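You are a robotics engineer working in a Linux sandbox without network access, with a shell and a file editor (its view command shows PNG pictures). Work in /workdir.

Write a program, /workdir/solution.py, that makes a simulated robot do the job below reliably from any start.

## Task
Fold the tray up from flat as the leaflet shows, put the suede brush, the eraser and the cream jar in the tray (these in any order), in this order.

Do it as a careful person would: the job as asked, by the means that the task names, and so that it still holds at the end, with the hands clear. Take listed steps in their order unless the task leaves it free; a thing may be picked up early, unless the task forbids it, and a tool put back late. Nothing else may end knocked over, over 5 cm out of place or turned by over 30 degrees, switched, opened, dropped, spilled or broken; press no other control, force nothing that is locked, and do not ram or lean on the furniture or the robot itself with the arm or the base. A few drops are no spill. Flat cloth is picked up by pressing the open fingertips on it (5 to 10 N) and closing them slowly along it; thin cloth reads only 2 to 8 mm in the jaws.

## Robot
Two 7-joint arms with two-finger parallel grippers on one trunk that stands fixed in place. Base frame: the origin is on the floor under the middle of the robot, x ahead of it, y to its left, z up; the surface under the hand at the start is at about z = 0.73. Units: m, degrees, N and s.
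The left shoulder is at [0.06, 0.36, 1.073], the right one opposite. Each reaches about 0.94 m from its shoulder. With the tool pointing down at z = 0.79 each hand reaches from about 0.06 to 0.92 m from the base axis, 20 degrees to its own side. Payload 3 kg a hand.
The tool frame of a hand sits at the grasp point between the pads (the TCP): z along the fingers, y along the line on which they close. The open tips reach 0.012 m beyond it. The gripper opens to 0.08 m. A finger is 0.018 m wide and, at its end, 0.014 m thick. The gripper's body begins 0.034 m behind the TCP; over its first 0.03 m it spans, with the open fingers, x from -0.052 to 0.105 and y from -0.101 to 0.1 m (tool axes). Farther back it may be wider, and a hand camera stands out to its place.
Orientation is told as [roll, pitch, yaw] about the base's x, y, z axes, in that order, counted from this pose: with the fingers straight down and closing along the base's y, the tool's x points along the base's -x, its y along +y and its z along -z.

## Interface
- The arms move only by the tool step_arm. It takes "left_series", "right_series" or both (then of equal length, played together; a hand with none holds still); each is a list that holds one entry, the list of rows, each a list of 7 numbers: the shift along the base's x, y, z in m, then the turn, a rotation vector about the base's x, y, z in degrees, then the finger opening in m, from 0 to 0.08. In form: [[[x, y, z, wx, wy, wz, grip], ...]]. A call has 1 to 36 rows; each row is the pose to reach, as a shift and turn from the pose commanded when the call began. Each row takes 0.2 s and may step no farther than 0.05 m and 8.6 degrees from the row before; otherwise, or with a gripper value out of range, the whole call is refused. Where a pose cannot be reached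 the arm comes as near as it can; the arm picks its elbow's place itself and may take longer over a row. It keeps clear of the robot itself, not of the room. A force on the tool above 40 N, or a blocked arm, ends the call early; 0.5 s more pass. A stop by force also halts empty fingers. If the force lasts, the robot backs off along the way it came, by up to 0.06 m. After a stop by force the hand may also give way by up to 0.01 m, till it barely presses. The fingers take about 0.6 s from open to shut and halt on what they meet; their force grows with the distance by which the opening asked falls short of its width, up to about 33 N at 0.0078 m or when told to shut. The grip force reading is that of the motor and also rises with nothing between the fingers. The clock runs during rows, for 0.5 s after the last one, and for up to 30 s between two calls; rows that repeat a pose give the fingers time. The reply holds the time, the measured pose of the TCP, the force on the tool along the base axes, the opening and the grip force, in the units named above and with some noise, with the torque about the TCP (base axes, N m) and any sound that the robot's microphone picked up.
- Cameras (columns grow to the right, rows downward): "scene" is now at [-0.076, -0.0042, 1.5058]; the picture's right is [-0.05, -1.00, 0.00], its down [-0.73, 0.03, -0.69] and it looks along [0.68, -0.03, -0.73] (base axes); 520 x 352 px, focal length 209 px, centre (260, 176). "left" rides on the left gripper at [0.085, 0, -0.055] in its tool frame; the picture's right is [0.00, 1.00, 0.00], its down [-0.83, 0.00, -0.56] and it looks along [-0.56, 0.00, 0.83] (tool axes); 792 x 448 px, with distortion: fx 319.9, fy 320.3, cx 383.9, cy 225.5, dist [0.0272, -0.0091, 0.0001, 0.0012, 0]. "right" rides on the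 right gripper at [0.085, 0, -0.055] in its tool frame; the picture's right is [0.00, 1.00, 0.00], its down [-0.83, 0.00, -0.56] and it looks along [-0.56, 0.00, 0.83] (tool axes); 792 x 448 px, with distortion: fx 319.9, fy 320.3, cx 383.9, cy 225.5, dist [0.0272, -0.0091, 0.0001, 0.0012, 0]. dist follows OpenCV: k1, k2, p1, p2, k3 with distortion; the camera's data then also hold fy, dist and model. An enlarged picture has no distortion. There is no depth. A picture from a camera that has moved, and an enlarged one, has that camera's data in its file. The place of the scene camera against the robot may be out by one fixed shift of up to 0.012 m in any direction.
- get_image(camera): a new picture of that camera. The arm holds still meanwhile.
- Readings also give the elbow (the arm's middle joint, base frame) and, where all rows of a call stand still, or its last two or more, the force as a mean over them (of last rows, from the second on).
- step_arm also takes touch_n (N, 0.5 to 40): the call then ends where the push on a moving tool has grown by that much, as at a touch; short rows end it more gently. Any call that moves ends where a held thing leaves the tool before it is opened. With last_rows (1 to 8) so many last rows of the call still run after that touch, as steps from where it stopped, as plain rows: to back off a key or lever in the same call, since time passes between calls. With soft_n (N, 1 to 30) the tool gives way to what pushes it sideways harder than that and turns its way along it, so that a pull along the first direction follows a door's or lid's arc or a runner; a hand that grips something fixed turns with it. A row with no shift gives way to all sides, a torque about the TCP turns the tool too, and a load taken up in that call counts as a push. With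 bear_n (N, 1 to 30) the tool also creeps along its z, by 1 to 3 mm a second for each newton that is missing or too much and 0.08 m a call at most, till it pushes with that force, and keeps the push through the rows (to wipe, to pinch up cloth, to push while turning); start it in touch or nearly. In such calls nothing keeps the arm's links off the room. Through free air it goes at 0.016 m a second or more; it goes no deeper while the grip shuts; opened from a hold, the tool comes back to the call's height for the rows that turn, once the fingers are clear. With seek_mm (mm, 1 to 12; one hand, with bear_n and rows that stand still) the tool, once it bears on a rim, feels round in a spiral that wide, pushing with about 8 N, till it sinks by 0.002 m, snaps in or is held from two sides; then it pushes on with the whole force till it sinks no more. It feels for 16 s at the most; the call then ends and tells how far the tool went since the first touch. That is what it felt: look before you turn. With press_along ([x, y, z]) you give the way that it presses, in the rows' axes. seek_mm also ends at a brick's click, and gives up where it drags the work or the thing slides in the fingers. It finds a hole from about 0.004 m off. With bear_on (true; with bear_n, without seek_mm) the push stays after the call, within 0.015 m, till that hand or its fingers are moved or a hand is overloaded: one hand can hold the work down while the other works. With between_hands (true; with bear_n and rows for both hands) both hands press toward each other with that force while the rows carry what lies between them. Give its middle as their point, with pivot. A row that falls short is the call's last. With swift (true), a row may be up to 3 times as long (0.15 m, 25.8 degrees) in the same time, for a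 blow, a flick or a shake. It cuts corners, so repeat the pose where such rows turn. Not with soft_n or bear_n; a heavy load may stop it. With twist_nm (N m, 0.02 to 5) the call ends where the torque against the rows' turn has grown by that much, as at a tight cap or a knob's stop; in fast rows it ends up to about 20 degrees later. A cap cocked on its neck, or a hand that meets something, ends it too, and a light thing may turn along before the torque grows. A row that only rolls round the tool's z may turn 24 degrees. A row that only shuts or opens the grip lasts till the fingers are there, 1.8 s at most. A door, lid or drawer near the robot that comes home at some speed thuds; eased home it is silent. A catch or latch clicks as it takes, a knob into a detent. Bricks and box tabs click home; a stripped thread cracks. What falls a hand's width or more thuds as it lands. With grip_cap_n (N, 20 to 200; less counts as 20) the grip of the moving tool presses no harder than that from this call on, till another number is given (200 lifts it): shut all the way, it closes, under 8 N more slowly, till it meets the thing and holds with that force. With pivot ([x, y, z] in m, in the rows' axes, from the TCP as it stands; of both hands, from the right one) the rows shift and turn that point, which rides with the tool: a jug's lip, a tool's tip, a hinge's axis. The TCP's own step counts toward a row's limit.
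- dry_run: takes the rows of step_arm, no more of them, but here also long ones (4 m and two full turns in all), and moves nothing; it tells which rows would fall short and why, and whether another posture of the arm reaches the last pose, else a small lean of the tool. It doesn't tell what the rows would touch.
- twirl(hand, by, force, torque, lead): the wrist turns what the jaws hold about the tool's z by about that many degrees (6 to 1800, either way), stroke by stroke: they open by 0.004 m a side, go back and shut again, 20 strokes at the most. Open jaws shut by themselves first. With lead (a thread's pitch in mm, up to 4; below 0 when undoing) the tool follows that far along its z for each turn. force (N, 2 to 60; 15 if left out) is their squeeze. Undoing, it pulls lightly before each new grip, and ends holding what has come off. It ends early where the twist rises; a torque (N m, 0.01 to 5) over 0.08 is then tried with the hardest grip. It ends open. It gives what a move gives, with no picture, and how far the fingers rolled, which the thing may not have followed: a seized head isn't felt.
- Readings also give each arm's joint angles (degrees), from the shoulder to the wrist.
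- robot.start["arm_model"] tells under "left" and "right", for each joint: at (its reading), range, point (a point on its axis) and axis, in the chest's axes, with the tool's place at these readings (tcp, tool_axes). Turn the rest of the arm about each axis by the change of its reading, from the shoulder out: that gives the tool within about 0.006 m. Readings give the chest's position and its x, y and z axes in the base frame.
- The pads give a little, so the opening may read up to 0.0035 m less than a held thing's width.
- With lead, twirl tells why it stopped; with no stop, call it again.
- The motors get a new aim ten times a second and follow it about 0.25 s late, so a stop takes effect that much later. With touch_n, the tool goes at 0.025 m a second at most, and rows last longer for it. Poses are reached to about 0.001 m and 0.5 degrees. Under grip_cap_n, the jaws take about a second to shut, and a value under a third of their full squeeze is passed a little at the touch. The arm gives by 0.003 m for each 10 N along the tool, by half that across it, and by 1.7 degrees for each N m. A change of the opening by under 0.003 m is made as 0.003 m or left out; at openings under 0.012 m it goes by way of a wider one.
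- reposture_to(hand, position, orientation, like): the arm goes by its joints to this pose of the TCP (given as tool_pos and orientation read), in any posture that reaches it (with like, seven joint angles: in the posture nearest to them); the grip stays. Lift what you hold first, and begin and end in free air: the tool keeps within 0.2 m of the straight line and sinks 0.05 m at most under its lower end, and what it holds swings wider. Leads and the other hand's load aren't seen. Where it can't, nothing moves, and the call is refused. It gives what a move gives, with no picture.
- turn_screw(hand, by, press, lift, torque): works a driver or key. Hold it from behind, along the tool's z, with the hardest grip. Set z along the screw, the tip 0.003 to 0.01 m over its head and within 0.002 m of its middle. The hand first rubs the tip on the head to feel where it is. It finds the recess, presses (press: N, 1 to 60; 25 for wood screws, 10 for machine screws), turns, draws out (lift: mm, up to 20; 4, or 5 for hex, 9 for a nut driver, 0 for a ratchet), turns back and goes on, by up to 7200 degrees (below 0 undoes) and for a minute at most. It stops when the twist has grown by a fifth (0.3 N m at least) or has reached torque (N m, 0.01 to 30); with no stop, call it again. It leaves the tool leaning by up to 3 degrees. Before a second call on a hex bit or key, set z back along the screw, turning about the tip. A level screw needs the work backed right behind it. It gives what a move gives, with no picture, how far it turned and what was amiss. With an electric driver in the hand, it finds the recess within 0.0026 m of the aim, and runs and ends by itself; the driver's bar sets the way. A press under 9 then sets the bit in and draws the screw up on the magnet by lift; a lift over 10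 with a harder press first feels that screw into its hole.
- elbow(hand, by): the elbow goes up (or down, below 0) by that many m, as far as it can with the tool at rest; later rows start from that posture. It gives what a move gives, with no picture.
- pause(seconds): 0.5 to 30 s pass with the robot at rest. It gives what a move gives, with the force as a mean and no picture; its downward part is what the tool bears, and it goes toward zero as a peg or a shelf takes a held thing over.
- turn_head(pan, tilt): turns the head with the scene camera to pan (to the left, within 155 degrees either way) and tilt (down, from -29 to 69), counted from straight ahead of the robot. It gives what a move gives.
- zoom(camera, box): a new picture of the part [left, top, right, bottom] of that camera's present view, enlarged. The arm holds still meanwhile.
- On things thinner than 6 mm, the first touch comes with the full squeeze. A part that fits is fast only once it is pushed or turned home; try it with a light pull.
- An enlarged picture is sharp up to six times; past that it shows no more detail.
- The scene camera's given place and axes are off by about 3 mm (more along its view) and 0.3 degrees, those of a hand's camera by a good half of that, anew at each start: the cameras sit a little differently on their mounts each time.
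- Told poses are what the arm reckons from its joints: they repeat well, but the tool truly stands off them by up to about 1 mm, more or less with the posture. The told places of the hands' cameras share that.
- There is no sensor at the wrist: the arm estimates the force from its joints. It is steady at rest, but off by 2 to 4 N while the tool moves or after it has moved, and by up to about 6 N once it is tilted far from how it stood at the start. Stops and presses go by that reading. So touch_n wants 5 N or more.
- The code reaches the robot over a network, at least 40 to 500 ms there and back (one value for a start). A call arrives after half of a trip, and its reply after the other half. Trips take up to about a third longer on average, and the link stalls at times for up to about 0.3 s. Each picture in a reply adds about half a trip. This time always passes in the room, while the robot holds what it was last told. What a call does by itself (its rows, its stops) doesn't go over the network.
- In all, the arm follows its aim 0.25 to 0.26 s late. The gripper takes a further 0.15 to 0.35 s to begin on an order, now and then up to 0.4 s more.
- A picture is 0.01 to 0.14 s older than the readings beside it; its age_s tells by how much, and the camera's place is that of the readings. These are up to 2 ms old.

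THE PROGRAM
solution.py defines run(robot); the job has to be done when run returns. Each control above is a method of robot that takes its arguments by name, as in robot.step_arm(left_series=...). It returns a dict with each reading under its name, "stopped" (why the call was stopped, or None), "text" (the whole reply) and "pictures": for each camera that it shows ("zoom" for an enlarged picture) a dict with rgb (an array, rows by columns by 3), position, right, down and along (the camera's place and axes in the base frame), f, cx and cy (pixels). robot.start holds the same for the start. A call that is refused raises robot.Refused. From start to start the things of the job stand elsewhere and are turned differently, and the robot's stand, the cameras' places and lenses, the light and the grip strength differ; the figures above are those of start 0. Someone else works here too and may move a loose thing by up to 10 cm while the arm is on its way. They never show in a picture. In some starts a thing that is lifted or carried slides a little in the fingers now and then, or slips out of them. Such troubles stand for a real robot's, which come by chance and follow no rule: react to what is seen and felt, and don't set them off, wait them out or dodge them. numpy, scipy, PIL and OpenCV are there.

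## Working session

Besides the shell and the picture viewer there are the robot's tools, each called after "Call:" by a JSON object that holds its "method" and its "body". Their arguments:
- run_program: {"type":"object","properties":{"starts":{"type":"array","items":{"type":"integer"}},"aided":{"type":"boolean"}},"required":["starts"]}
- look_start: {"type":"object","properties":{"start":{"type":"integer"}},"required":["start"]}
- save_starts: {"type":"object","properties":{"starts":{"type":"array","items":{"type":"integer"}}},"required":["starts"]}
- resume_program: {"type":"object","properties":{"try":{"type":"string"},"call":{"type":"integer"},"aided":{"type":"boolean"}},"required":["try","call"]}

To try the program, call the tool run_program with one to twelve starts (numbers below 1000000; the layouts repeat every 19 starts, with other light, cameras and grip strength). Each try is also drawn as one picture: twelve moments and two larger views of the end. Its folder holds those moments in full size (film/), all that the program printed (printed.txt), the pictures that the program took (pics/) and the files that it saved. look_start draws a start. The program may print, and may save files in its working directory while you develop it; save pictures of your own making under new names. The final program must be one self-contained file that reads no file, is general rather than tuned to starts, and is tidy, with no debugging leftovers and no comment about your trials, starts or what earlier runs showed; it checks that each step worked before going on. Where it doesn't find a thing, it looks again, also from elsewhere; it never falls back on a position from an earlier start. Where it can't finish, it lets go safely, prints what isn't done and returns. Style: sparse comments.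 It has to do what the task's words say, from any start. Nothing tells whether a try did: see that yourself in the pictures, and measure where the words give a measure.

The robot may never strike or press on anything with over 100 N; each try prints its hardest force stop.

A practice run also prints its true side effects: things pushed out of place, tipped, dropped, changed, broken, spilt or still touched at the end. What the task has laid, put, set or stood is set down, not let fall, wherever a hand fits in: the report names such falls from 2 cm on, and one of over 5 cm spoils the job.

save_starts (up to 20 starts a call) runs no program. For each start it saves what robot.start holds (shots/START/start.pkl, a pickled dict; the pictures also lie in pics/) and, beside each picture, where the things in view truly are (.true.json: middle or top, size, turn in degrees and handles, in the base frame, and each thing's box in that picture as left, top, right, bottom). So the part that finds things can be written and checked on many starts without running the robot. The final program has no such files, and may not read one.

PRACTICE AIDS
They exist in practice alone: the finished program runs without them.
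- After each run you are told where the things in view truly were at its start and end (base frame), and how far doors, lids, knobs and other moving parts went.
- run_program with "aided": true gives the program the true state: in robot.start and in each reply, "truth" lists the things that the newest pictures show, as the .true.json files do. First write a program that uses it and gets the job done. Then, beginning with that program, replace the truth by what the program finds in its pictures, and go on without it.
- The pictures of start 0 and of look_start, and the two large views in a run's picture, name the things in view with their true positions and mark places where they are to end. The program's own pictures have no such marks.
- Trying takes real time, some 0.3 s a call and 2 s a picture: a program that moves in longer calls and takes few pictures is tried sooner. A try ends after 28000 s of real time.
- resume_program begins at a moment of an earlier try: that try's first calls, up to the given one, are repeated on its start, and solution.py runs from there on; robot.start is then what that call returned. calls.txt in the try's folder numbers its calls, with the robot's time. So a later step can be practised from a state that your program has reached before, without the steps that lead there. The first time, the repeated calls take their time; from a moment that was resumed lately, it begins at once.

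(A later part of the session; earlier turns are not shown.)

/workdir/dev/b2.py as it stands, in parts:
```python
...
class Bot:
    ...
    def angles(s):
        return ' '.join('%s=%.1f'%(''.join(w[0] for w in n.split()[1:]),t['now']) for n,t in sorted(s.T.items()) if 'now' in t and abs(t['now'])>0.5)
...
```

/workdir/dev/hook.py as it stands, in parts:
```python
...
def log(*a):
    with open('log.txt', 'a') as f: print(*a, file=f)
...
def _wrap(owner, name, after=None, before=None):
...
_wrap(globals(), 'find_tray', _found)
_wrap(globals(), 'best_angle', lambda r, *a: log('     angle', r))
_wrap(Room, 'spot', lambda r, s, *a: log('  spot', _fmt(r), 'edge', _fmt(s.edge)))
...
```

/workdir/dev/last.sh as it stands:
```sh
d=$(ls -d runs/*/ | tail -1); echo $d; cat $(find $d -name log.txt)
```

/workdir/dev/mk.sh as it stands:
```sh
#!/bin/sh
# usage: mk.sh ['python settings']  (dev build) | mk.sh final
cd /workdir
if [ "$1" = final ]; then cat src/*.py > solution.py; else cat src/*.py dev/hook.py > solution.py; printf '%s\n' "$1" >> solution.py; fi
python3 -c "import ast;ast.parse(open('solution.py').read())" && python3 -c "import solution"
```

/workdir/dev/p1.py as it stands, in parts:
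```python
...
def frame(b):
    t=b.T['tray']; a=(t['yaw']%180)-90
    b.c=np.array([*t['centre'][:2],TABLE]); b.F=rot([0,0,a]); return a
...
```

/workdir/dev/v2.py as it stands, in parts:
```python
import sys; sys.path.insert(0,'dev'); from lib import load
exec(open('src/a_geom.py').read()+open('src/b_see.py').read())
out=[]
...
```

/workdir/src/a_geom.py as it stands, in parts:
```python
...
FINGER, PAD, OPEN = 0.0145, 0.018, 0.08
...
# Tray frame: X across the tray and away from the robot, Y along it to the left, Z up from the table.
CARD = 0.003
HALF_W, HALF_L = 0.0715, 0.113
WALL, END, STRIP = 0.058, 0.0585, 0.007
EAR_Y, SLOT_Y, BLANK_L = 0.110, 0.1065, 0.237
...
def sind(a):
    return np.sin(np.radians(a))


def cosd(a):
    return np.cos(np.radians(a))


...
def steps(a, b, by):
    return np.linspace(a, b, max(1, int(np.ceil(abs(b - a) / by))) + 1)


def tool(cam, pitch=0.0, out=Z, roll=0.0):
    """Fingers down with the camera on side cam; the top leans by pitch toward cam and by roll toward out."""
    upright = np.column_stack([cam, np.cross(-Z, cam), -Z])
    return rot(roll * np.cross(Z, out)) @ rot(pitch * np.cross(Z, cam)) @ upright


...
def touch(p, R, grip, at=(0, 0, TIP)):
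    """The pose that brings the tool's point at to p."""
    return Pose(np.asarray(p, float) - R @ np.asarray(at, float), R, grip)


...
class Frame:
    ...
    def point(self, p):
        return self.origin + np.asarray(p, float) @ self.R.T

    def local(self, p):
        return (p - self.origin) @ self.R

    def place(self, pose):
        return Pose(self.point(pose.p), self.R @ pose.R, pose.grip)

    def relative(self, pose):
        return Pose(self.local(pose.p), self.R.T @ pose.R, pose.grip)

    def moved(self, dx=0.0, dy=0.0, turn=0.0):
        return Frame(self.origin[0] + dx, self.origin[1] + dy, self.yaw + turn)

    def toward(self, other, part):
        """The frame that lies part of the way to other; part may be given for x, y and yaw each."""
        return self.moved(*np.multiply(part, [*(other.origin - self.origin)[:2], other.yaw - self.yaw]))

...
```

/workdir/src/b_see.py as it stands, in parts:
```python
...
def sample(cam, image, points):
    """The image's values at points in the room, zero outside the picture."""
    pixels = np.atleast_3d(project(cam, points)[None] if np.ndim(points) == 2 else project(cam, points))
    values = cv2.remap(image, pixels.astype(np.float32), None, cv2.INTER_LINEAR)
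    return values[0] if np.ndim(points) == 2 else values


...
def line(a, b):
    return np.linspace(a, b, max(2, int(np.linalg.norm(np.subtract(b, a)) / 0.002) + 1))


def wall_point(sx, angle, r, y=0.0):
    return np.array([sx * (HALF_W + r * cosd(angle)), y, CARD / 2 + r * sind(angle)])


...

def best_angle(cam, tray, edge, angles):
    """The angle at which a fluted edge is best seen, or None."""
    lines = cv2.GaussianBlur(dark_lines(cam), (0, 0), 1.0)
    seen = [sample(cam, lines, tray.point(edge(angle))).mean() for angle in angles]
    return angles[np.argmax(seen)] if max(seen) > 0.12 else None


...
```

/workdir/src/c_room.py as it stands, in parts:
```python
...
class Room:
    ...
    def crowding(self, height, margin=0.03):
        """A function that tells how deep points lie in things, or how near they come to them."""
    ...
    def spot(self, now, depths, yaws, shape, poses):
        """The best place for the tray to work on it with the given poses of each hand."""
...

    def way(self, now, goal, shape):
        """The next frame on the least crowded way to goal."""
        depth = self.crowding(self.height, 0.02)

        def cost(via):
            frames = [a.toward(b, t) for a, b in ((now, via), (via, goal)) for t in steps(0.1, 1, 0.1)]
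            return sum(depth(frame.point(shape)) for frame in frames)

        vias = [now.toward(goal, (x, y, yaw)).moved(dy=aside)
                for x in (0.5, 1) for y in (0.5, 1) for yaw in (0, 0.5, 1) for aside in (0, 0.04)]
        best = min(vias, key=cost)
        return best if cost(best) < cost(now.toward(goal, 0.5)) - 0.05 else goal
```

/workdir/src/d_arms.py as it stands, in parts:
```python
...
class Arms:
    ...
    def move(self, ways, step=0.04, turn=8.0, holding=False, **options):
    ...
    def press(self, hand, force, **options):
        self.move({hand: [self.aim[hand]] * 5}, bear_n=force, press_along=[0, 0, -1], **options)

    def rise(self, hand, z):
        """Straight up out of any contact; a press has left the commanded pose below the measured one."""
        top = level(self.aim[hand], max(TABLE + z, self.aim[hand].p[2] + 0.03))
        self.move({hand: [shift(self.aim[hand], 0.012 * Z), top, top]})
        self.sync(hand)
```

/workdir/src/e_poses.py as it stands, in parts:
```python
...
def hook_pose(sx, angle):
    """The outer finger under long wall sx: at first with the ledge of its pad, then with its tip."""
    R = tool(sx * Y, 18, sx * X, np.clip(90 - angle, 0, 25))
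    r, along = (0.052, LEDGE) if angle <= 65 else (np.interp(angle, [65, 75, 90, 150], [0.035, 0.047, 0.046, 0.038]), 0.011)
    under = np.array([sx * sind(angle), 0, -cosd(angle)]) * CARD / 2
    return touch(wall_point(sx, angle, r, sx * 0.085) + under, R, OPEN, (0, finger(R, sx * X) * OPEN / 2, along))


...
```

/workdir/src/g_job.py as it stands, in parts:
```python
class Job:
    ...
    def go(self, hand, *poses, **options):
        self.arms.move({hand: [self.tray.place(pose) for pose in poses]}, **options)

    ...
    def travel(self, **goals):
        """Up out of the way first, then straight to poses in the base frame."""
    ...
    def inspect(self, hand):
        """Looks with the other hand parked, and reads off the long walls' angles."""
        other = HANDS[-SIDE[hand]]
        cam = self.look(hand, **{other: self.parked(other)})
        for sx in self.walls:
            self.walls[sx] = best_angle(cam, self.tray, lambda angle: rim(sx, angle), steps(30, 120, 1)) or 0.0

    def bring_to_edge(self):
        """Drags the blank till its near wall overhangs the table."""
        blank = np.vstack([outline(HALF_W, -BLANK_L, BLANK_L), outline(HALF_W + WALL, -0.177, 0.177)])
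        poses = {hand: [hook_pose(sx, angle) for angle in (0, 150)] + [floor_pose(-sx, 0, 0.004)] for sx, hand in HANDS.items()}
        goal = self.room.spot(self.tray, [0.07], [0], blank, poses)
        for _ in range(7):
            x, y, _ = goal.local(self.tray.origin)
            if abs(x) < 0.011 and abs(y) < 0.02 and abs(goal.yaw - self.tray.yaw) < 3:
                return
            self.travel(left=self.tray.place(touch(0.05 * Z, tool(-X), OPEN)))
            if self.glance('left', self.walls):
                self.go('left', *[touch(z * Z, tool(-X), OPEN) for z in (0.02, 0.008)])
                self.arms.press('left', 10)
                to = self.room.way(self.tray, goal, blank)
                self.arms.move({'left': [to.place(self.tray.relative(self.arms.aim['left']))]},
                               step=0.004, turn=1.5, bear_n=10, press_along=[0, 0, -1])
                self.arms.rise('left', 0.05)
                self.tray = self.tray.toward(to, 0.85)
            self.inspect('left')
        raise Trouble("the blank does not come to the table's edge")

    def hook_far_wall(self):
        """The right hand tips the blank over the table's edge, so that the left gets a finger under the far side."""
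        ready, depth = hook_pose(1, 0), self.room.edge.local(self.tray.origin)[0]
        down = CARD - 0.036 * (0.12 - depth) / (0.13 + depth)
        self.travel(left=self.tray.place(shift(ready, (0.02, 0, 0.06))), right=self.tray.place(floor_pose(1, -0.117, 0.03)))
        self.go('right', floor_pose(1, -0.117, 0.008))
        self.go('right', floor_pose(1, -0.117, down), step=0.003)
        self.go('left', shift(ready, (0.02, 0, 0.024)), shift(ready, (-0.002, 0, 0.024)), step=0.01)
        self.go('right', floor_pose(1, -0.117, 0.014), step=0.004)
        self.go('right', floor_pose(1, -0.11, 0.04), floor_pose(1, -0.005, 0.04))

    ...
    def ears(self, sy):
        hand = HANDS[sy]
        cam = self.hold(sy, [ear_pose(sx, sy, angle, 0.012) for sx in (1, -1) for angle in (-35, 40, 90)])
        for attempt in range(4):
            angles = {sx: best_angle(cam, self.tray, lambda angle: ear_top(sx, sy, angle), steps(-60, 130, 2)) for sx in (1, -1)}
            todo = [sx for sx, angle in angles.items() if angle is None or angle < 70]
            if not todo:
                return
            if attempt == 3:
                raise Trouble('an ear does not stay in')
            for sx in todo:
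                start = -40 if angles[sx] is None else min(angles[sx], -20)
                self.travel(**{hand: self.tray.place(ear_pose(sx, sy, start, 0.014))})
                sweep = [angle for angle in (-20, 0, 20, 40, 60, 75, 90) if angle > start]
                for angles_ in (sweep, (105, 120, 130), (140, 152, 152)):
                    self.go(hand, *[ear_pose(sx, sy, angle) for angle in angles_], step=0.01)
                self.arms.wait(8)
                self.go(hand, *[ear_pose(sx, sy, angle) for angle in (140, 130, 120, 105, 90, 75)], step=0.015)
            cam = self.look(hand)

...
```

View /workdir/dev/t.png

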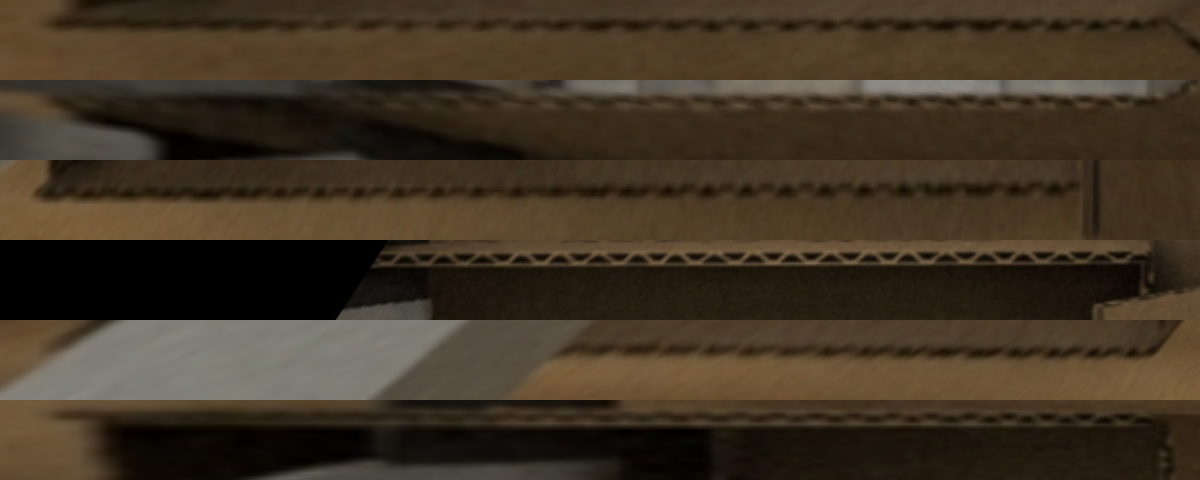

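```bash
cd /workdir && python3 - <<'EOF'
s=open('src/b_see.py').read()
i=s.index('def best_angle')
s=s[:i].rstrip()+'''


def flutes(cam, grey, a, b):
    """How plainly the zigzag of a cut edge shows between a and b, taken three flutes at a time."""
    length = np.linalg.norm(b - a)
    phase = np.arange(36 * int(length / FLUTE / 3)) / 12
    points = a + np.outer(phase * FLUTE / length, b - a)
    across = 0.0007 * np.cross((b - a) / length, Z)
    wave = sample(cam, grey, points + across) - sample(cam, grey, points - across)
    return np.median(abs((wave * np.exp(2j * np.pi * phase)).reshape(-1, 36).mean(1)))


def best_angle(cam, tray, edge, angles):
    """The angle at which edge(angle) looks most like a cut edge, or None."""
    grey = np.log(cam['rgb'].astype(np.float32).mean(-1) + 4)
    seen = [flutes(cam, grey, *tray.point(edge(angle))[[0, -1]]) for angle in angles]
    return angles[np.argmax(seen)] if max(seen) > 0.03 else None


def ear_top(sx, sy, wall, angle):
    hinge = wall_point(sx, wall, WALL - 0.002, sy * EAR_Y)
    along = np.array([-sx * sind(angle), sy * cosd(angle), 0])
    return line(hinge + 0.02 * along, hinge + 0.044 * along)


'''
open('src/b_see.py','w').write(s)
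s=open('src/a_geom.py').read()
s=s.replace("CARD = 0.003\n","CARD, FLUTE = 0.003, 0.0077\n")
open('src/a_geom.py','w').write(s)
s=open('src/g_job.py').read()
s=s.replace("ear_top(sx, sy, angle), steps(-60, 130, 2)","ear_top(sx, sy, self.walls[sx], angle), steps(-60, 130, 1)")
s=s.replace("steps(30, 120, 1)) or 0.0","steps(30, 120, 0.5)) or 0.0")
open('src/g_job.py','w').write(s)
s=open('dev/hook.py').read()
s=s.replace("_wrap(globals(), 'best_angle', lambda r, *a: log('     angle', r))","""_fl = []
_wrap(globals(), 'flutes', lambda r, *a: _fl.append(r))
_wrap(globals(), 'best_angle', lambda r, *a: log('     angle', r, 'amp %.3f med %.3f' % (max(_fl), np.median(_fl))), lambda *a: _fl.clear())""")
open('dev/hook.py','w').write(s)
EOF
dev/mk.sh "STOP_AT=('ears',-1); STRICT=True; VERBOSE=('long_wall',)"
```

```text
(no output)
```

Call:
{"method": "run_program", "body": {"starts": [0], "aided": true}}

```text
start 0: the program ran to its end; ended at 85 s after 64 calls; force stops 0; side effects: none; picture: runs/035_start0/film.png
truly, at the start (base frame, m): tray middle [0.679, 0.26, 0.731], turned 62.0 degrees; suede brush middle [0.69, -0.142, 0.755], turned 153.0 degrees; tray inside top [0.675, 0.261, 0.733], turned 62.0 degrees; eraser middle [0.649, -0.211, 0.75], turned 142.0 degrees; cream jar middle [0.605, -0.285, 0.76], turned 149.0 degrees; small black work board middle [0.652, -0.206, 0.735], turned 149.0 degrees; tray back wall middle [0.59, 0.307, 0.731], turned to 0.0 degrees (shut 90.0, open 0.0); tray left back ear middle [0.524, 0.181, 0.731], turned to 0.0 degrees (shut 90.0, open 0.0); tray left outer wall middle [0.612, 0.134, 0.731], turned to 0.0 degrees (shut 90.0, open 0.0); tray left wall top middle [0.597, 0.105, 0.731], turned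 to 0.0 degrees (shut 90.0, open 0.0); tray front wall middle [0.768, 0.212, 0.731], turned to 0.0 degrees (shut 90.0, open 0.0); tray left inner wall middle [0.582, 0.077, 0.731], turned to 0.0 degrees (shut 90.0, open 0.0); tray left front ear middle [0.7, 0.088, 0.731], turned to 0.0 degrees (shut 90.0, open 0.0); tray right back ear middle [0.657, 0.432, 0.731], turned to 0.0 degrees (shut 90.0, open 0.0); tray right outer wall middle [0.745, 0.386, 0.731], turned to 0.0 degrees (shut 90.0, open 0.0); tray right wall top middle [0.76, 0.414, 0.731], turned to 0.0 degrees (shut 90.0, open 0.0)
truly, at the end (base frame, m): tray middle [0.548, 0.259, 0.731], turned 84.0 degrees; suede brush middle [0.69, -0.142, 0.755], turned 153.0 degrees; tray inside top [0.544, 0.259, 0.733], turned 84.0 degrees; eraser middle [0.649, -0.211, 0.75], turned 142.0 degrees; cream jar middle [0.605, -0.285, 0.76], turned 149.0 degrees; tray right outer wall middle [0.563, 0.4, 0.732], turned to 0.0 degrees (shut 90.0, open 0.0); tray right wall top middle [0.566, 0.433, 0.732], turned to 0.0 degrees (shut 90.0, open 0.0); tray right front ear middle [0.662, 0.39, 0.732], turned to 0.0 degrees (shut 90.0, open 0.0); tray right inner wall middle [0.57, 0.464, 0.732], turned to 0.0 degrees (shut 90.0, open 0.0); tray front wall middle [0.649, 0.248, 0.732], turned to 0.0 degrees (shut 90.0, open 0.0); tray right back ear middle [0.464, 0.41, 0.732], turned to 0.0 degrees (shut 90.0, open 0.0); tray back wall middle [0.448, 0.269, 0.732], turned to 0.0 degrees (shut 90.0, open 0.0); tray left inner wall middle [0.527, 0.053, 0.732], turned to -0.0 degrees (shut 90.0, open 0.0); tray left outer wall middle [0.534, 0.117, 0.732], turned to 0.0 degrees (shut 90.0, open 0.0); tray left front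 ear middle [0.632, 0.107, 0.732], turned to 0.0 degrees (shut 90.0, open 0.0); tray left wall top middle [0.53, 0.085, 0.732], turned to -0.0 degrees (shut 90.0, open 0.0)
truly, parts that move: tray back wall turns from 90 (shut) to 0 (open) degrees: 0 at the start, 0 to 0 on the way, 0 at the end; tray left back ear turns from 90 (shut) to 0 (open) degrees: 0 at the start, 0 to 0 on the way, 0 at the end; tray left outer wall turns from 90 (shut) to 0 (open) degrees: 0 at the start, 0 to 0 on the way, 0 at the end; tray left wall top turns from 90 (shut) to 0 (open) degrees: 0 at the start, 0 to 0 on the way, -0 at the end; tray front wall turns from 90 (shut) to 0 (open) degrees: 0 at the start, 0 to 0 on the way, 0 at the end; tray left inner wall turns from 90 (shut) to 0 (open) degrees: 0 at the start, 0 to 0 on the way, -0 at the end; tray left front ear turns from 90 (shut) to 0 (open) degrees: 0 at the start, 0 to 0 on the way, 0 at the end; tray right back ear turns from 90 (shut) to 0 (open) degrees: 0 at the start, 0 to 0 on the way, 0 at the end
```

```bash
cd /workdir && sh dev/last.sh | cut -c1-200
```

```text
runs/035_start0/
#0 t=0 == survey ()
  #2 find r0.30 (0.676 0.262 -27.8) q0.202 err [-4  0] 0.2 | 
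  #3 find r0.30 (0.507 -0.043 -28.3) q0.077 err [ -10 -348] -0.3 | 
  #5 find r0.30 (0.677 0.262 -27.9) q0.186 err [-3  1] 0.1 | 
  #6 find r0.30 (0.575 0.073 -27.1) q0.079 err [  -4 -214] 0.9 | 
#6 t=4 == long_wall (1,)
    #7 l[ 20  90 163] F[ 1  1 -2] w80 r[ -36 -379  250] F[-2  0  0] w80 |  (0.679 0.260 -28.0)
  #8 find r0.05 (0.676 0.261 -27.8) q0.329 err [-3  0] 0.2 | 
     angle None amp 0.007 med 0.003
     angle None amp 0.004 med 0.002
  spot (0.547 0.260 -0.0) edge (0.477 0.000 -0.0)
    #9 l[-2  0 50] F[ 0 -1  0] w80 |  (0.679 0.260 -28.0)
  #10 find r0.02 (0.677 0.261 -27.9) q0.268 err [-3  0] 0.1 | 
    #11 l[-3  0  8] F[ 0  1 -2] w80 |  (0.679 0.260 -28.0)
    #12 l[-2  0  3] F[-2  0  9] w80 |  (0.679 0.260 -28.0)
    #13 l[-15  -9   3] F[3 2 8] w80 |  (0.566 0.266 -12.0)
    #14 l[-18  -9  33] F[ 2  2 -2] w80 |  (0.566 0.266 -12.0)
    #15 l[ 13  87 163] F[ 0  1 -2] w80 r[ -27 -339  250] F[-1  1  0] w80 |  (0.566 0.266 -12.0)
  #16 find r0.05 (0.564 0.266 -12.3) q0.308 err [-2  0] -0.3 | 
     angle None amp 0.005 med 0.002
     angle None amp 0.004 med 0.001
    #17 l[-2 -1 50] F[ 1  1 -1] w80 |  (0.566 0.266 -12.0)
  #18 find r0.02 (0.564 0.267 -12.3) q0.259 err [-2  1] -0.3 | 
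    #19 l[-2  1  8] F[ 0  3 -1] w80 |  (0.566 0.266 -12.0)
    #20 l[-1  1  3] F[-4  3  9] w80 |  (0.566 0.266 -12.0)
    #21 l[-5 -3  3] F[ 4  3 10] w80 |  (0.555 0.262 -9.0)
    #22 l[-7 -3 33] F[ 0  0 -2] w80 |  (0.554 0.262 -9.0)
    #23 l[  9  90 163] F[ 0  3 -2] w80 r[ -33 -330  250] F[-1  1 -1] w80 |  (0.554 0.262 -9.0)
  #24 find r0.05 (0.552 0.262 -8.8) q0.302 err [-2  0] 0.2 | 
     angle None amp 0.004 med 0.003
     angle None amp 0.005 med 0.002
    #25 l[-2  0 50] F[-2  0  0] w80 |  (0.554 0.262 -9.0)
  #26 find r0.02 (0.553 0.263 -8.9) q0.247 err [-1  1] 0.1 | 
    #27 l[-1  0  8] F[-1  1  1] w80 |  (0.554 0.262 -9.0)
    #28 l[-2  0  3] F[-3  2  9] w80 |  (0.554 0.262 -9.0)
    #29 l[-3 -1  3] F[ 2  5 14] w80 |  (0.552 0.261 -8.0)
    #30 l[-4 -2 33] F[ 1  0 -2] w80 |  (0.551 0.261 -8.0)
    #31 l[ 11  92 164] F[ 0 -1 -1] w80 r[ -36 -329  250] F[ 0  1 -1] w80 |  (0.551 0.261 -8.0)
  #32 find r0.05 (0.549 0.261 -7.7) q0.307 err [-2  0] 0.3 | 
     angle None amp 0.005 med 0.003
     angle None amp 0.004 med 0.002
    #33 l[-2  0 51] F[ 0  1 -1] w80 |  (0.551 0.261 -8.0)
  #34 find r0.02 (0.550 0.262 -7.7) q0.251 err [-1  1] 0.3 | 
    #35 l[-1  1  8] F[ 0  0 -1] w80 |  (0.551 0.261 -8.0)
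    #36 l[-2  1  3] F[-5  2  9] w80 |  (0.551 0.261 -8.0)
    #37 l[-1  0  3] F[ 1  0 10] w80 |  (0.550 0.260 -7.0)
    #38 l[-3 -1 33] F[-1  0 -2] w80 |  (0.550 0.260 -7.0)
    #39 l[ 12  93 164] F[-1  0  0] w80 r[ -40 -327  250] F[-1  0 -2] w80 |  (0.550 0.260 -7.0)
  #40 find r0.05 (0.548 0.260 -7.1) q0.301 err [-2  0] -0.1 | 
     angle None amp 0.005 med 0.002
     angle None amp 0.004 med 0.002
    #41 l[-2  0 50] F[0 1 0] w80 |  (0.550 0.260 -7.0)
  #42 find r0.02 (0.549 0.261 -7.3) q0.249 err [-2  1] -0.3 | 
    #43 l[-2  2  9] F[ 0  2 -2] w80 |  (0.550 0.260 -7.0)
    #44 l[-2  2  3] F[-3  3 10] w80 |  (0.550 0.260 -7.0)
    #45 l[-1  1  3] F[ 0  5 11] w80 |  (0.550 0.259 -7.0)
    #46 l[-3  1 33] F[ 1  0 -1] w80 |  (0.549 0.259 -7.0)
    #47 l[ 13  93 163] F[ 0  1 -1] w80 r[ -40 -326  250] F[-1  1 -1] w80 |  (0.549 0.259 -7.0)
  #48 find r0.05 (0.546 0.260 -6.5) q0.310 err [-3  1] 0.5 | 
     angle None amp 0.004 med 0.002
     angle None amp 0.004 med 0.002
    #49 l[-3  1 50] F[-1 -2 -1] w80 |  (0.549 0.259 -7.0)
  #50 find r0.02 (0.547 0.261 -6.6) q0.245 err [-2  1] 0.4 | 
    #51 l[-2  1  8] F[ 0  1 -1] w80 |  (0.549 0.259 -7.0)
    #52 l[-2  1  3] F[-4  3 10] w80 |  (0.549 0.259 -7.0)
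    #53 l[1 1 3] F[ 3  5 10] w80 |  (0.549 0.259 -6.0)
    #54 l[-1  1 33] F[ 1  1 -3] w80 |  (0.548 0.259 -6.0)
    #55 l[ 16  93 164] F[ 1  1 -2] w80 r[ -44 -325  250] F[0 0 0] w80 |  (0.548 0.259 -6.0)
  #56 find r0.05 (0.546 0.260 -6.2) q0.312 err [-2  1] -0.2 | 
     angle None amp 0.005 med 0.003
     angle None amp 0.004 med 0.002
    #57 l[-2  0 50] F[ 0  0 -1] w80 |  (0.548 0.259 -6.0)
  #58 find r0.02 (0.546 0.260 -6.3) q0.248 err [-2  1] -0.3 | 
    #59 l[-2  1  8] F[ 0  0 -1] w80 |  (0.548 0.259 -6.0)
    #60 l[-2  1  3] F[-3  2 10] w80 |  (0.548 0.259 -6.0)
    #61 l[0 0 3] F[-1  2  9] w80 |  (0.548 0.259 -6.0)
    #62 l[-1  1 34] F[ 2  2 -1] w80 |  (0.548 0.259 -6.0)
    #63 l[ 15  93 163] F[ 0  0 -1] w80 r[ -44 -325  250] F[-1  1  0] w80 |  (0.548 0.259 -6.0)
  #64 find r0.05 (0.546 0.259 -5.8) q0.309 err [-2  0] 0.2 | 
     angle None amp 0.005 med 0.003
     angle None amp 0.004 med 0.002
  #64 TROUBLE Trouble("the blank does not come to the table's edge") | 
#64 t=85 cpu=5 END 
```

```bash
cd /workdir && python3 - <<'EOF'
s=open('src/c_room.py').read()
i=s.index('    def way(self')
s=s[:i]+'''    def way(self, now, goal, shape):
        """Frames on a free way to goal. Card under two fingers turns only while it slides, so a turn wants a long way."""
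        depth = self.crowding(self.height, 0.02)
        turn = goal.yaw - now.yaw
        ways = []
        for x, y in ((0.5, 0.5), (1, 0), (1, 1), (0, 1)):
            for aside in steps(-0.12, 0.12, 0.02):
                via = now.toward(goal, (x, y, 0)).moved(dy=aside)
                first, second = (np.linalg.norm(via.origin - end.origin) for end in (now, goal))
                via = via.moved(turn=turn * first / (first + second + 1e-6))
                frames = [a.toward(b, t) for a, b in ((now, via), (via, goal)) for t in steps(0.1, 1, 0.1)]
                cost = np.mean([depth(frame.point(shape)) for frame in frames])
                ways.append((cost + 0.02 * abs(first + second - 0.009 * abs(turn)), [via, goal]))
        return min(ways, key=lambda way: way[0])[1]


'''
open('src/c_room.py','w').write(s)
s=open('src/g_job.py').read()
s=s.replace('''                to = self.room.way(self.tray, goal, blank)
                self.arms.move({'left': [to.place(self.tray.relative(self.arms.aim['left']))]},
                               step=0.004, turn=1.5, bear_n=10, press_along=[0, 0, -1])
                self.arms.rise('left', 0.05)
                self.tray = self.tray.toward(to, 0.85)
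''','''                held = self.tray.relative(self.arms.aim['left'])
                way = self.room.way(self.tray, self.tray.toward(goal, (1.08, 1.08, 1.2)), blank)
                self.arms.move({'left': [frame.place(held) for frame in way]},
                               step=0.004, turn=1.5, bear_n=10, press_along=[0, 0, -1])
                self.arms.rise('left', 0.05)
                self.tray = goal
''')
s=s.replace("abs(goal.yaw - self.tray.yaw) < 3:","abs(goal.yaw - self.tray.yaw) < 4:")
s=s.replace('''        ready, depth = hook_pose(1, 0), self.room.edge.local(self.tray.origin)[0]
        down = CARD - 0.036 * (0.12 - depth) / (0.13 + depth)
''','''        ready = hook_pose(1, 0)
        far, *near = self.room.edge.local(self.tray.point([(0.13, 0.085, 0), (-0.12, -0.11, 0), (-0.12, -0.015, 0)]))[:, 0]
        down = CARD + 0.036 * min(near) / far
''')
open('src/g_job.py','w').write(s)
EOF
dev/mk.sh "STOP_AT=('ears',-1); STRICT=True; VERBOSE=('long_wall',)"
```

```text
(no output)
```

Call:
{"method": "run_program", "body": {"starts": [0], "aided": true}}

```text
start 0: the program ran to its end; ended at 52 s after 30 calls; force stops 1, the hardest at 40 N; side effects: none; picture: runs/036_start0/film.png
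truly, at the start (base frame, m): tray middle [0.679, 0.26, 0.731], turned 62.0 degrees; suede brush middle [0.69, -0.142, 0.755], turned 153.0 degrees; tray inside top [0.675, 0.261, 0.733], turned 62.0 degrees; eraser middle [0.649, -0.211, 0.75], turned 142.0 degrees; cream jar middle [0.605, -0.285, 0.76], turned 149.0 degrees; small black work board middle [0.652, -0.206, 0.735], turned 149.0 degrees; tray back wall middle [0.59, 0.307, 0.731], turned to 0.0 degrees (shut 90.0, open 0.0); tray left back ear middle [0.524, 0.181, 0.731], turned to 0.0 degrees (shut 90.0, open 0.0); tray left outer wall middle [0.612, 0.134, 0.731], turned to 0.0 degrees (shut 90.0, open 0.0); tray left wall top middle [0.597, 0.105, 0.731], turned to 0.0 degrees (shut 90.0, open 0.0); tray front wall middle [0.768, 0.212, 0.731], turned to 0.0 degrees (shut 90.0, open 0.0); tray left inner wall middle [0.582, 0.077, 0.731], turned to 0.0 degrees (shut 90.0, open 0.0); tray left front ear middle [0.7, 0.088, 0.731], turned to 0.0 degrees (shut 90.0, open 0.0); tray right back ear middle [0.657, 0.432, 0.731], turned to 0.0 degrees (shut 90.0, open 0.0); tray right outer wall middle [0.745, 0.386, 0.731], turned to 0.0 degrees (shut 90.0, open 0.0); tray right wall top middle [0.76, 0.414, 0.731], turned to 0.0 degrees (shut 90.0, open 0.0)
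truly, at the end (base frame, m): tray middle [0.55, 0.266, 0.731], turned 85.0 degrees; suede brush middle [0.69, -0.142, 0.755], turned 153.0 degrees; tray inside top [0.546, 0.266, 0.733], turned 85.0 degrees; eraser middle [0.649, -0.211, 0.75], turned 142.0 degrees; cream jar middle [0.605, -0.285, 0.76], turned 149.0 degrees; tray back wall middle [0.449, 0.274, 0.732], turned to 0.0 degrees (shut 90.0, open 0.0); tray front wall middle [0.65, 0.257, 0.732], turned to 0.0 degrees (shut 90.0, open 0.0); tray right outer wall middle [0.561, 0.408, 0.732], turned to 0.0 degrees (shut 90.0, open 0.0); tray left outer wall middle [0.538, 0.124, 0.732], turned to 0.0 degrees (shut 90.0, open 0.0); tray right back ear middle [0.462, 0.415, 0.732], turned to 0.0 degrees (shut 90.0, open 0.0); tray left back ear middle [0.439, 0.132, 0.732], turned to 0.0 degrees (shut 90.0, open 0.0); tray right front ear middle [0.66, 0.399, 0.732], turned to 0.0 degrees (shut 90.0, open 0.0); tray left front ear middle [0.637, 0.116, 0.732], turned to 0.0 degrees (shut 90.0, open 0.0); tray right wall top middle [0.564, 0.44, 0.732], turned to 0.0 degrees (shut 90.0, open 0.0); tray left wall top middle [0.536, 0.091, 0.732], turned to -0.0 degrees (shut 90.0, open 0.0); tray right inner wall middle [0.567, 0.472, 0.732], turned to 0.0 degrees (shut 90.0, open 0.0)
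truly, parts that move: tray back wall turns from 90 (shut) to 0 (open) degrees: 0 at the start, 0 to 0 on the way, 0 at the end; tray left back ear turns from 90 (shut) to 0 (open) degrees: 0 at the start, 0 to 0 on the way, 0 at the end; tray left outer wall turns from 90 (shut) to 0 (open) degrees: 0 at the start, 0 to 0 on the way, 0 at the end; tray left wall top turns from 90 (shut) to 0 (open) degrees: 0 at the start, 0 to 0 on the way, -0 at the end; tray front wall turns from 90 (shut) to 0 (open) degrees: 0 at the start, 0 to 0 on the way, 0 at the end; tray left inner wall turns from 90 (shut) to 0 (open) degrees: 0 at the start, 0 to 0 on the way, -0 at the end; tray left front ear turns from 90 (shut) to 0 (open) degrees: 0 at the start, 0 to 0 on the way, 0 at the end; tray right back ear turns from 90 (shut) to 0 (open) degrees: 0 at the start, 0 to 0 on the way, 0 at the end
```

```bash
cd /workdir && sh dev/last.sh | cut -c1-200 | tail -n +12
```

```text
  spot (0.547 0.260 -0.0) edge (0.477 0.000 -0.0)
    #9 l[-3 -1 50] F[ 2  0 -1] w80 |  (0.679 0.260 -28.0)
  #10 find r0.02 (0.677 0.261 -28.0) q0.244 err [-2  0] 0.0 | 
    #11 l[-3  0  8] F[ 0  1 -2] w80 |  (0.679 0.260 -28.0)
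    #12 l[-3  1  3] F[-2  2 11] w80 |  (0.680 0.259 -28.0)
    #15 l[-14 -22   3] F[-1  6 13] w80 |  (0.554 0.281 -8.0)
    #16 l[-16 -22  32] F[-2  2 -2] w80 |  (0.554 0.280 -8.0)
    #17 l[  8  71 164] F[-1  0 -1] w80 r[ -36 -348  250] F[-1  1  0] w80 |  (0.554 0.280 -8.0)
  #18 find r0.05 (0.552 0.281 -8.1) q0.236 err [-2  1] -0.1 | 
     angle None amp 0.005 med 0.003
     angle None amp 0.004 med 0.002
    #19 l[-1  0 52] F[ 0  2 -1] w80 |  (0.554 0.280 -8.0)
  #20 find r0.02 (0.553 0.281 -8.1) q0.266 err [-2  1] -0.1 | 
    #21 l[-1  0  8] F[-1  0 -1] w80 |  (0.554 0.280 -8.0)
    #22 l[-1  1  3] F[-4  1 10] w80 |  (0.554 0.280 -8.0)
    #23 l[-1 -6  3] F[-2  7 11] w80 |  (0.550 0.266 -5.0)
    #24 l[-3 -8 33] F[ 0  0 -1] w80 |  (0.550 0.266 -5.0)
    #25 l[ 14  86 163] F[ 2  0 -2] w80 r[ -51 -332  250] F[-1  0 -1] w80 |  (0.550 0.266 -5.0)
  #26 find r0.05 (0.548 0.266 -4.5) q0.300 err [-2  0] 0.5 | 
     angle None amp 0.006 med 0.003
     angle None amp 0.005 med 0.002
    #27 l[-3  0 50] F[ 0  1 -3] w80 |  (0.550 0.266 -5.0)
  #28 find r0.02 (0.548 0.267 -4.7) q0.251 err [-2  0] 0.3 | 
    #29 l[-2  0  8] F[-1  1 -1] w80 |  (0.550 0.266 -5.0)
  #30 STOP stopped in row 3 (left hand): the force on the tool passed its limit at 40 N (the readings are from after the 
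  #30 TROUBLE Trouble('stopped in row 3 (left hand): the force on the tool passed its limit at 40 N (the readings are from after the stop); the commanded pose is now the meas | 
#30 t=52 cpu=3 END 
```

```bash
cd /workdir && python3 - <<'EOF'
s=open('src/e_poses.py').read()
s='''def drag_pose(z):
    """Two fingers on the left end flap, a panel small enough to be turned by them."""
    return touch((0, HALF_L + END / 2, z), tool(Y), OPEN)


'''+s
open('src/e_poses.py','w').write(s)
s=open('src/g_job.py').read()
s=s.replace("self.travel(left=self.tray.place(touch(0.05 * Z, tool(-X), OPEN)))","self.travel(left=self.tray.place(drag_pose(0.05)))")
s=s.replace("self.go('left', *[touch(z * Z, tool(-X), OPEN) for z in (0.02, 0.008)])","self.go('left', drag_pose(0.02), drag_pose(0.008))")
s=s.replace("self.tray.toward(goal, (1.08, 1.08, 1.2))","self.tray.toward(goal, 1.08)")
s=s.replace("""        goal = self.room.spot(self.tray, [0.07], [0], blank, poses)""","""        poses['left'].append(drag_pose(0.003))
        goal = self.room.spot(self.tray, [0.07], [0], blank, poses)""")
open('src/g_job.py','w').write(s)
s=open('src/d_arms.py').read()
s=s.replace('''        self.move({hand: [self.aim[hand]] * 5}, bear_n=force, press_along=[0, 0, -1], **options)
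''','''        for tries_left in (2, 1, 0):
            try:
                return self.move({hand: [self.aim[hand]] * 5}, bear_n=force, press_along=[0, 0, -1], **options)
            except Trouble:
                if not tries_left:
                    raise
''')
open('src/d_arms.py','w').write(s)
EOF
dev/mk.sh "STOP_AT=('ears',-1); STRICT=True; VERBOSE=('long_wall',)"
```

```text
(no output)
```

Call:
{"method": "run_program", "body": {"starts": [0], "aided": true}}

```text
start 0: the program ran to its end; ended at 159 s after 73 calls; force stops 1, the hardest at 40 N; side effects: none; picture: runs/037_start0/film.png
truly, at the start (base frame, m): tray middle [0.679, 0.26, 0.731], turned 62.0 degrees; suede brush middle [0.69, -0.142, 0.755], turned 153.0 degrees; tray inside top [0.675, 0.261, 0.733], turned 62.0 degrees; eraser middle [0.649, -0.211, 0.75], turned 142.0 degrees; cream jar middle [0.605, -0.285, 0.76], turned 149.0 degrees; small black work board middle [0.652, -0.206, 0.735], turned 149.0 degrees; tray back wall middle [0.59, 0.307, 0.731], turned to 0.0 degrees (shut 90.0, open 0.0); tray left back ear middle [0.524, 0.181, 0.731], turned to 0.0 degrees (shut 90.0, open 0.0); tray left outer wall middle [0.612, 0.134, 0.731], turned to 0.0 degrees (shut 90.0, open 0.0); tray left wall top middle [0.597, 0.105, 0.731], turned to 0.0 degrees (shut 90.0, open 0.0); tray front wall middle [0.768, 0.212, 0.731], turned to 0.0 degrees (shut 90.0, open 0.0); tray left inner wall middle [0.582, 0.077, 0.731], turned to 0.0 degrees (shut 90.0, open 0.0); tray left front ear middle [0.7, 0.088, 0.731], turned to 0.0 degrees (shut 90.0, open 0.0); tray right back ear middle [0.657, 0.432, 0.731], turned to 0.0 degrees (shut 90.0, open 0.0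); tray right outer wall middle [0.745, 0.386, 0.731], turned to 0.0 degrees (shut 90.0, open 0.0); tray right wall top middle [0.76, 0.414, 0.731], turned to 0.0 degrees (shut 90.0, open 0.0)
truly, at the end (base frame, m): tray middle [0.556, 0.261, 0.731], turned 95.0 degrees; suede brush middle [0.69, -0.142, 0.755], turned 153.0 degrees; tray inside top [0.552, 0.261, 0.733], turned 95.0 degrees; tray left front ear middle [0.66, 0.134, 0.758], turned to -38.1 degrees (shut 90.0, open 0.0); tray front wall middle [0.628, 0.267, 0.761], turned to 87.3 degrees (shut 90.0, open 0.0); tray left outer wall middle [0.568, 0.119, 0.732], turned to 0.0 degrees (shut 90.0, open 0.0); tray left back ear middle [0.478, 0.119, 0.761], turned to -38.8 degrees (shut 90.0, open 0.0); tray left wall top middle [0.571, 0.087, 0.732], turned to 0.0 degrees (shut 90.0, open 0.0); tray back wall middle [0.487, 0.255, 0.761], turned to 94.1 degrees (shut 90.0, open 0.0); tray left inner wall middle [0.573, 0.055, 0.732], turned to -0.0 degrees (shut 90.0, open 0.0); tray right front ear middle [0.637, 0.403, 0.758], turned to -38.1 degrees (shut 90.0, open 0.0); tray right inner wall middle [0.538, 0.467, 0.732], turned to -0.0 degrees (shut 90.0, open 0.0); tray right outer wall middle [0.544, 0.403, 0.732], turned to 0.0 degrees (shut 90.0, open 0.0); tray right back ear middle [0.455, 0.388, 0.761], turned to -38.8 degrees (shut 90.0, open 0.0); tray right wall top middle [0.541, 0.435, 0.732], turned to 0.1 degrees (shut 90.0, open 0.0); tray leaflet middle [0.953, 0.16, 0.863], turned -94.0 degrees
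truly, parts that move: tray back wall turns from 90 (shut) to 0 (open) degrees: 0 at the start, -0.8 to 158.3 on the way, 94.1 at the end; tray left back ear turns from 90 (shut) to 0 (open) degrees: 0 at the start, -70 to 0.7 on the way, -38.8 at the end; tray left outer wall turns from 90 (shut) to 0 (open) degrees: 0 at the start, 0 to 0.6 on the way, 0 at the end; tray left wall top turns from 90 (shut) to 0 (open) degrees: 0 at the start, 0 to 0 on the way, 0 at the end; tray front wall turns from 90 (shut) to 0 (open) degrees: 0 at the start, 0 to 158.1 on the way, 87.3 at the end; tray left inner wall turns from 90 (shut) to 0 (open) degrees: 0 at the start, 0 to 0 on the way, -0 at the end; tray left front ear turns from 90 (shut) to 0 (open) degrees: 0 at the start, -69.5 to 0 on the way, -38.1 at the end; tray right back ear turns from 90 (shut) to 0 (open) degrees: 0 at the start, -70 to 0 on the way, -38.8 at the end
```

```bash
cd /workdir && sh dev/last.sh | cut -c1-200 | tail -n +12
```

```text
  spot (0.547 0.260 -0.0) edge (0.477 0.000 -0.0)
    #9 l[ -3 142  51] F[ 1 -1 -2] w80 |  (0.679 0.260 -28.0)
  #10 find r0.02 (0.678 0.261 -28.0) q0.161 err [-2  1] 0.0 | 
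    #11 l[ -2 143   8] F[ 2  0 -2] w80 |  (0.679 0.260 -28.0)
    #12 l[ -1 143   2] F[-2  1  9] w80 |  (0.679 0.260 -28.0)
    #15 l[-40 138   3] F[ 2  5 10] w80 |  (0.586 0.269 6.0)
    #16 l[-41 137  33] F[ 0  2 -2] w80 |  (0.585 0.268 6.0)
    #17 l[ -5  84 163] F[-1  1  1] w80 r[-149 -314  250] F[-1  0  0] w80 |  (0.585 0.268 6.0)
  #18 find r0.05 (0.584 0.269 5.6) q0.221 err [-1  1] -0.4 | 
     angle None amp 0.007 med 0.003
     angle None amp 0.004 med 0.002
    #19 l[  0 143  50] F[1 0 1] w80 |  (0.585 0.268 6.0)
  #20 find r0.02 (0.584 0.270 5.6) q0.196 err [-1  2] -0.4 | 
    #21 l[  0 144   8] F[ 0  1 -2] w80 |  (0.585 0.268 6.0)
    #22 l[  0 145   3] F[-4  1 11] w80 |  (0.585 0.268 6.0)
    #23 l[ -3 143   3] F[ 5  4 10] w80 |  (0.557 0.261 2.0)
    #24 l[ -6 142  32] F[ 0  1 -1] w80 |  (0.556 0.260 2.0)
    #25 l[ 18  89 163] F[ 0  1 -1] w80 r[ -97 -317  250] F[-1  1  0] w80 |  (0.556 0.260 2.0)
  #26 find r0.05 (0.554 0.260 1.7) q0.290 err [-2  1] -0.3 | 
     angle None amp 0.006 med 0.003
     angle None amp 0.005 med 0.002
    #27 l[99 79 61] F[-1  0 -3] w80 r[-119  -61   30] F[0 0 0] w80 |  (0.556 0.260 2.0)
    #28 r[-119  -62    9] F[0 0 0] w80 |  (0.556 0.260 2.0)
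    #29 r[-118  -61   -4] F[0 1 1] w80 |  (0.555 0.259 2.0)
    #30 l[77 81 25] F[-1  2 -1] w80 |  (0.555 0.259 2.0)
    #31 r[-119  -60   14] F[ 0  0 -2] w80 |  (0.555 0.259 2.0)
    #32 r[ -6 -61  40] F[-1 -1  0] w80 |  (0.555 0.259 2.0)
    #33 r[ -6 -61  12] F[ 0 -2  8] w80 | bw=5 (0.555 0.259 2.0)
    #34 r[ -6 -61   9] F[-2 -5 19] w80 | bw=14 fw=3 (0.556 0.260 2.0)
    #34 l[76 79 25] F[ 0  2 -3] w80 | bw=14 fw=3 (0.556 0.260 2.0)
    #35 l[37 82 48] F[3 0 0] w80 | bw=84 (0.552 0.262 3.0)
  #36 find r0.02 (0.549 0.264 3.3) q0.172 err [-3  2] 0.3 | bw=84
    #37 l[ 7 86 36] F[2 0 4] w80 | bw=128 (0.552 0.263 4.0)
  #38 find r0.02 (0.549 0.264 3.9) q0.200 err [-3  1] -0.1 | bw=128
    #39 l[ 0 86 28] F[ 2 -1 14] w80 | bw=142 lbe=-16 rbe=-16 (0.552 0.263 4.0)
    #40 l[-1 85 26] F[ 1 -2 16] w80 | bw=145 lbe=-22 rbe=-22 (0.552 0.263 4.0)
    #41 l[-2 86 25] F[ 2 -2 18] w80 | bw=147 lbe=-28 rbe=-28 (0.552 0.263 4.0)
    #42 l[-3 85 24] F[ 2 -3 19] w80 | bw=148 lbe=-32 rbe=-32 (0.552 0.263 4.0)
    #43 l[-4 86 22] F[ 0 -3 18] w80 | bw=152 lbe=-45 rbe=-45 (0.552 0.263 4.0)
    #44 dwelt bw=158 lbe=-70 rbe=-70
    #45 l[39 86 54] F[ 0  1 -1] w80 | bw=94 lbe=-38 rbe=-38 (0.552 0.263 4.0)
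    #46 l[ 39  86 139] F[ 0  1 -2] w80 | bw=94 lbe=-38 rbe=-38 (0.552 0.263 4.0)
    #47 r[ -5 -63 126] F[ 0  2 -1] w80 | bw=94 lbe=-38 rbe=-38 (0.551 0.261 4.0)
    #48 l[ 24  93 163] F[ 0  0 -4] w80 r[-103 -310  251] F[-1  0 -1] w80 | bw=94 lbe=-38 rbe=-38 (0.551 0.261 4.0)
  #49 find r0.05 (0.549 0.262 3.7) q0.231 err [-2  1] -0.3 | bw=94 lbe=-38 rbe=-38
     angle 93.0 amp 0.138 med 0.003
     angle 66.0 amp 0.069 med 0.002
#49 t=104 == long_wall (-1,)
    #50 r[ 23 -88 163] F[-1  0  0] w80 l[-58 326 250] F[ 0  0 -1] w80 | bw=94 lbe=-38 rbe=-38 (0.551 0.261 4.0)
  #51 find r0.05 (0.547 0.261 3.8) q0.143 err [-4  1] -0.2 | bw=94 lbe=-38 rbe=-38
     angle 93.0 amp 0.323 med 0.006
     angle None amp 0.007 med 0.003
    #52 r[-108  -78   26] F[0 0 0] w80 l[ 0 63 30] F[ 0 -1 -2] w80 | bw=94 lbe=-38 rbe=-38 (0.551 0.261 4.0)
    #53 l[ 0 63  8] F[-1  0 -2] w80 | bw=94 lbe=-38 rbe=-38 (0.551 0.261 4.0)
  #54 STOP stopped in row 3 (left hand): the force on the tool passed its limit at 40 N (the readings are from after the 
    #55 l[ 0 62  4] F[-9  1 19] w80 | bw=94 lbe=-38 rbe=-38 (0.551 0.262 4.0)
    #56 r[-85 -79  -4] F[0 0 0] w80 | bw=94 lbe=-38 rbe=-38 (0.552 0.262 4.0)
    #58 r[-45 -81  49] F[-6  0  2] w80 | bw=94 fw=78 lbe=-38 rbe=-38 (0.557 0.261 5.0)
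  #59 find r0.02 (0.558 0.257 5.0) q0.138 err [ 0 -4] 0.0 | bw=94 fw=78 lbe=-38 rbe=-38
    #60 r[ -6 -87  38] F[-3  2  6] w80 | bw=94 fw=129 lbe=-38 rbe=-38 (0.557 0.261 5.0)
  #61 find r0.02 (0.558 0.256 5.2) q0.174 err [ 0 -5] 0.2 | bw=94 fw=129 lbe=-38 rbe=-38
    #62 r[  1 -87  30] F[-6 -1 13] w80 | bw=93 fw=142 lbe=-38 lfe=-16 rbe=-38 rfe=-16 (0.557 0.261 5.0)
    #63 r[  2 -87  29] F[-6 -1 14] w80 | bw=92 fw=145 lbe=-38 lfe=-22 rbe=-38 rfe=-22 (0.557 0.261 5.0)
    #64 r[  3 -88  27] F[-5 -1 16] w80 | bw=91 fw=147 lbe=-38 lfe=-28 rbe=-38 rfe=-28 (0.557 0.261 5.0)
    #65 r[  4 -87  26] F[-7 -2 17] w80 | bw=91 fw=148 lbe=-38 lfe=-33 rbe=-38 rfe=-33 (0.557 0.261 5.0)
    #66 r[  5 -87  24] F[-5  0 16] w80 | bw=89 fw=152 lbe=-38 lfe=-47 rbe=-38 rfe=-47 (0.557 0.261 5.0)
    #67 r[  7 -88  21] F[-4  1 13] w80 | bw=87 fw=158 lbe=-38 lfe=-66 rbe=-38 rfe=-66 (0.557 0.261 5.0)
    #68 dwelt bw=87 fw=158 lbe=-38 lfe=-70 rbe=-38 rfe=-70
    #69 r[-41 -90  53] F[0 1 0] w80 | bw=87 fw=94 lbe=-38 lfe=-39 rbe=-38 rfe=-39 (0.557 0.261 5.0)
    #70 r[-41 -90 139] F[ 0  1 -1] w80 | bw=87 fw=94 lbe=-38 lfe=-39 rbe=-38 rfe=-39 (0.557 0.261 5.0)
    #71 l[ -4  63 128] F[0 0 0] w80 | bw=87 fw=94 lbe=-38 lfe=-39 rbe=-38 rfe=-39 (0.556 0.261 5.0)
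    #72 r[ 27 -94 163] F[-2 -1 -1] w80 l[-58 322 250] F[-1  1 -2] w80 | bw=87 fw=94 lbe=-38 lfe=-39 rbe=-38 rfe=-39 (0.556 0.261 5.0)
  #73 find r0.05 (0.552 0.261 5.1) q0.151 err [-4  0] 0.1 | bw=87 fw=94 lbe=-38 lfe=-39 rbe=-38 rfe=-39
     angle 86.0 amp 0.285 med 0.007
     angle 94.0 amp 0.428 med 0.007
#73 t=159 == ears (-1,)
#73 t=159 cpu=4 END bw=87 fw=94 lbe=-38 lfe=-39 rbe=-38 rfe=-39
```

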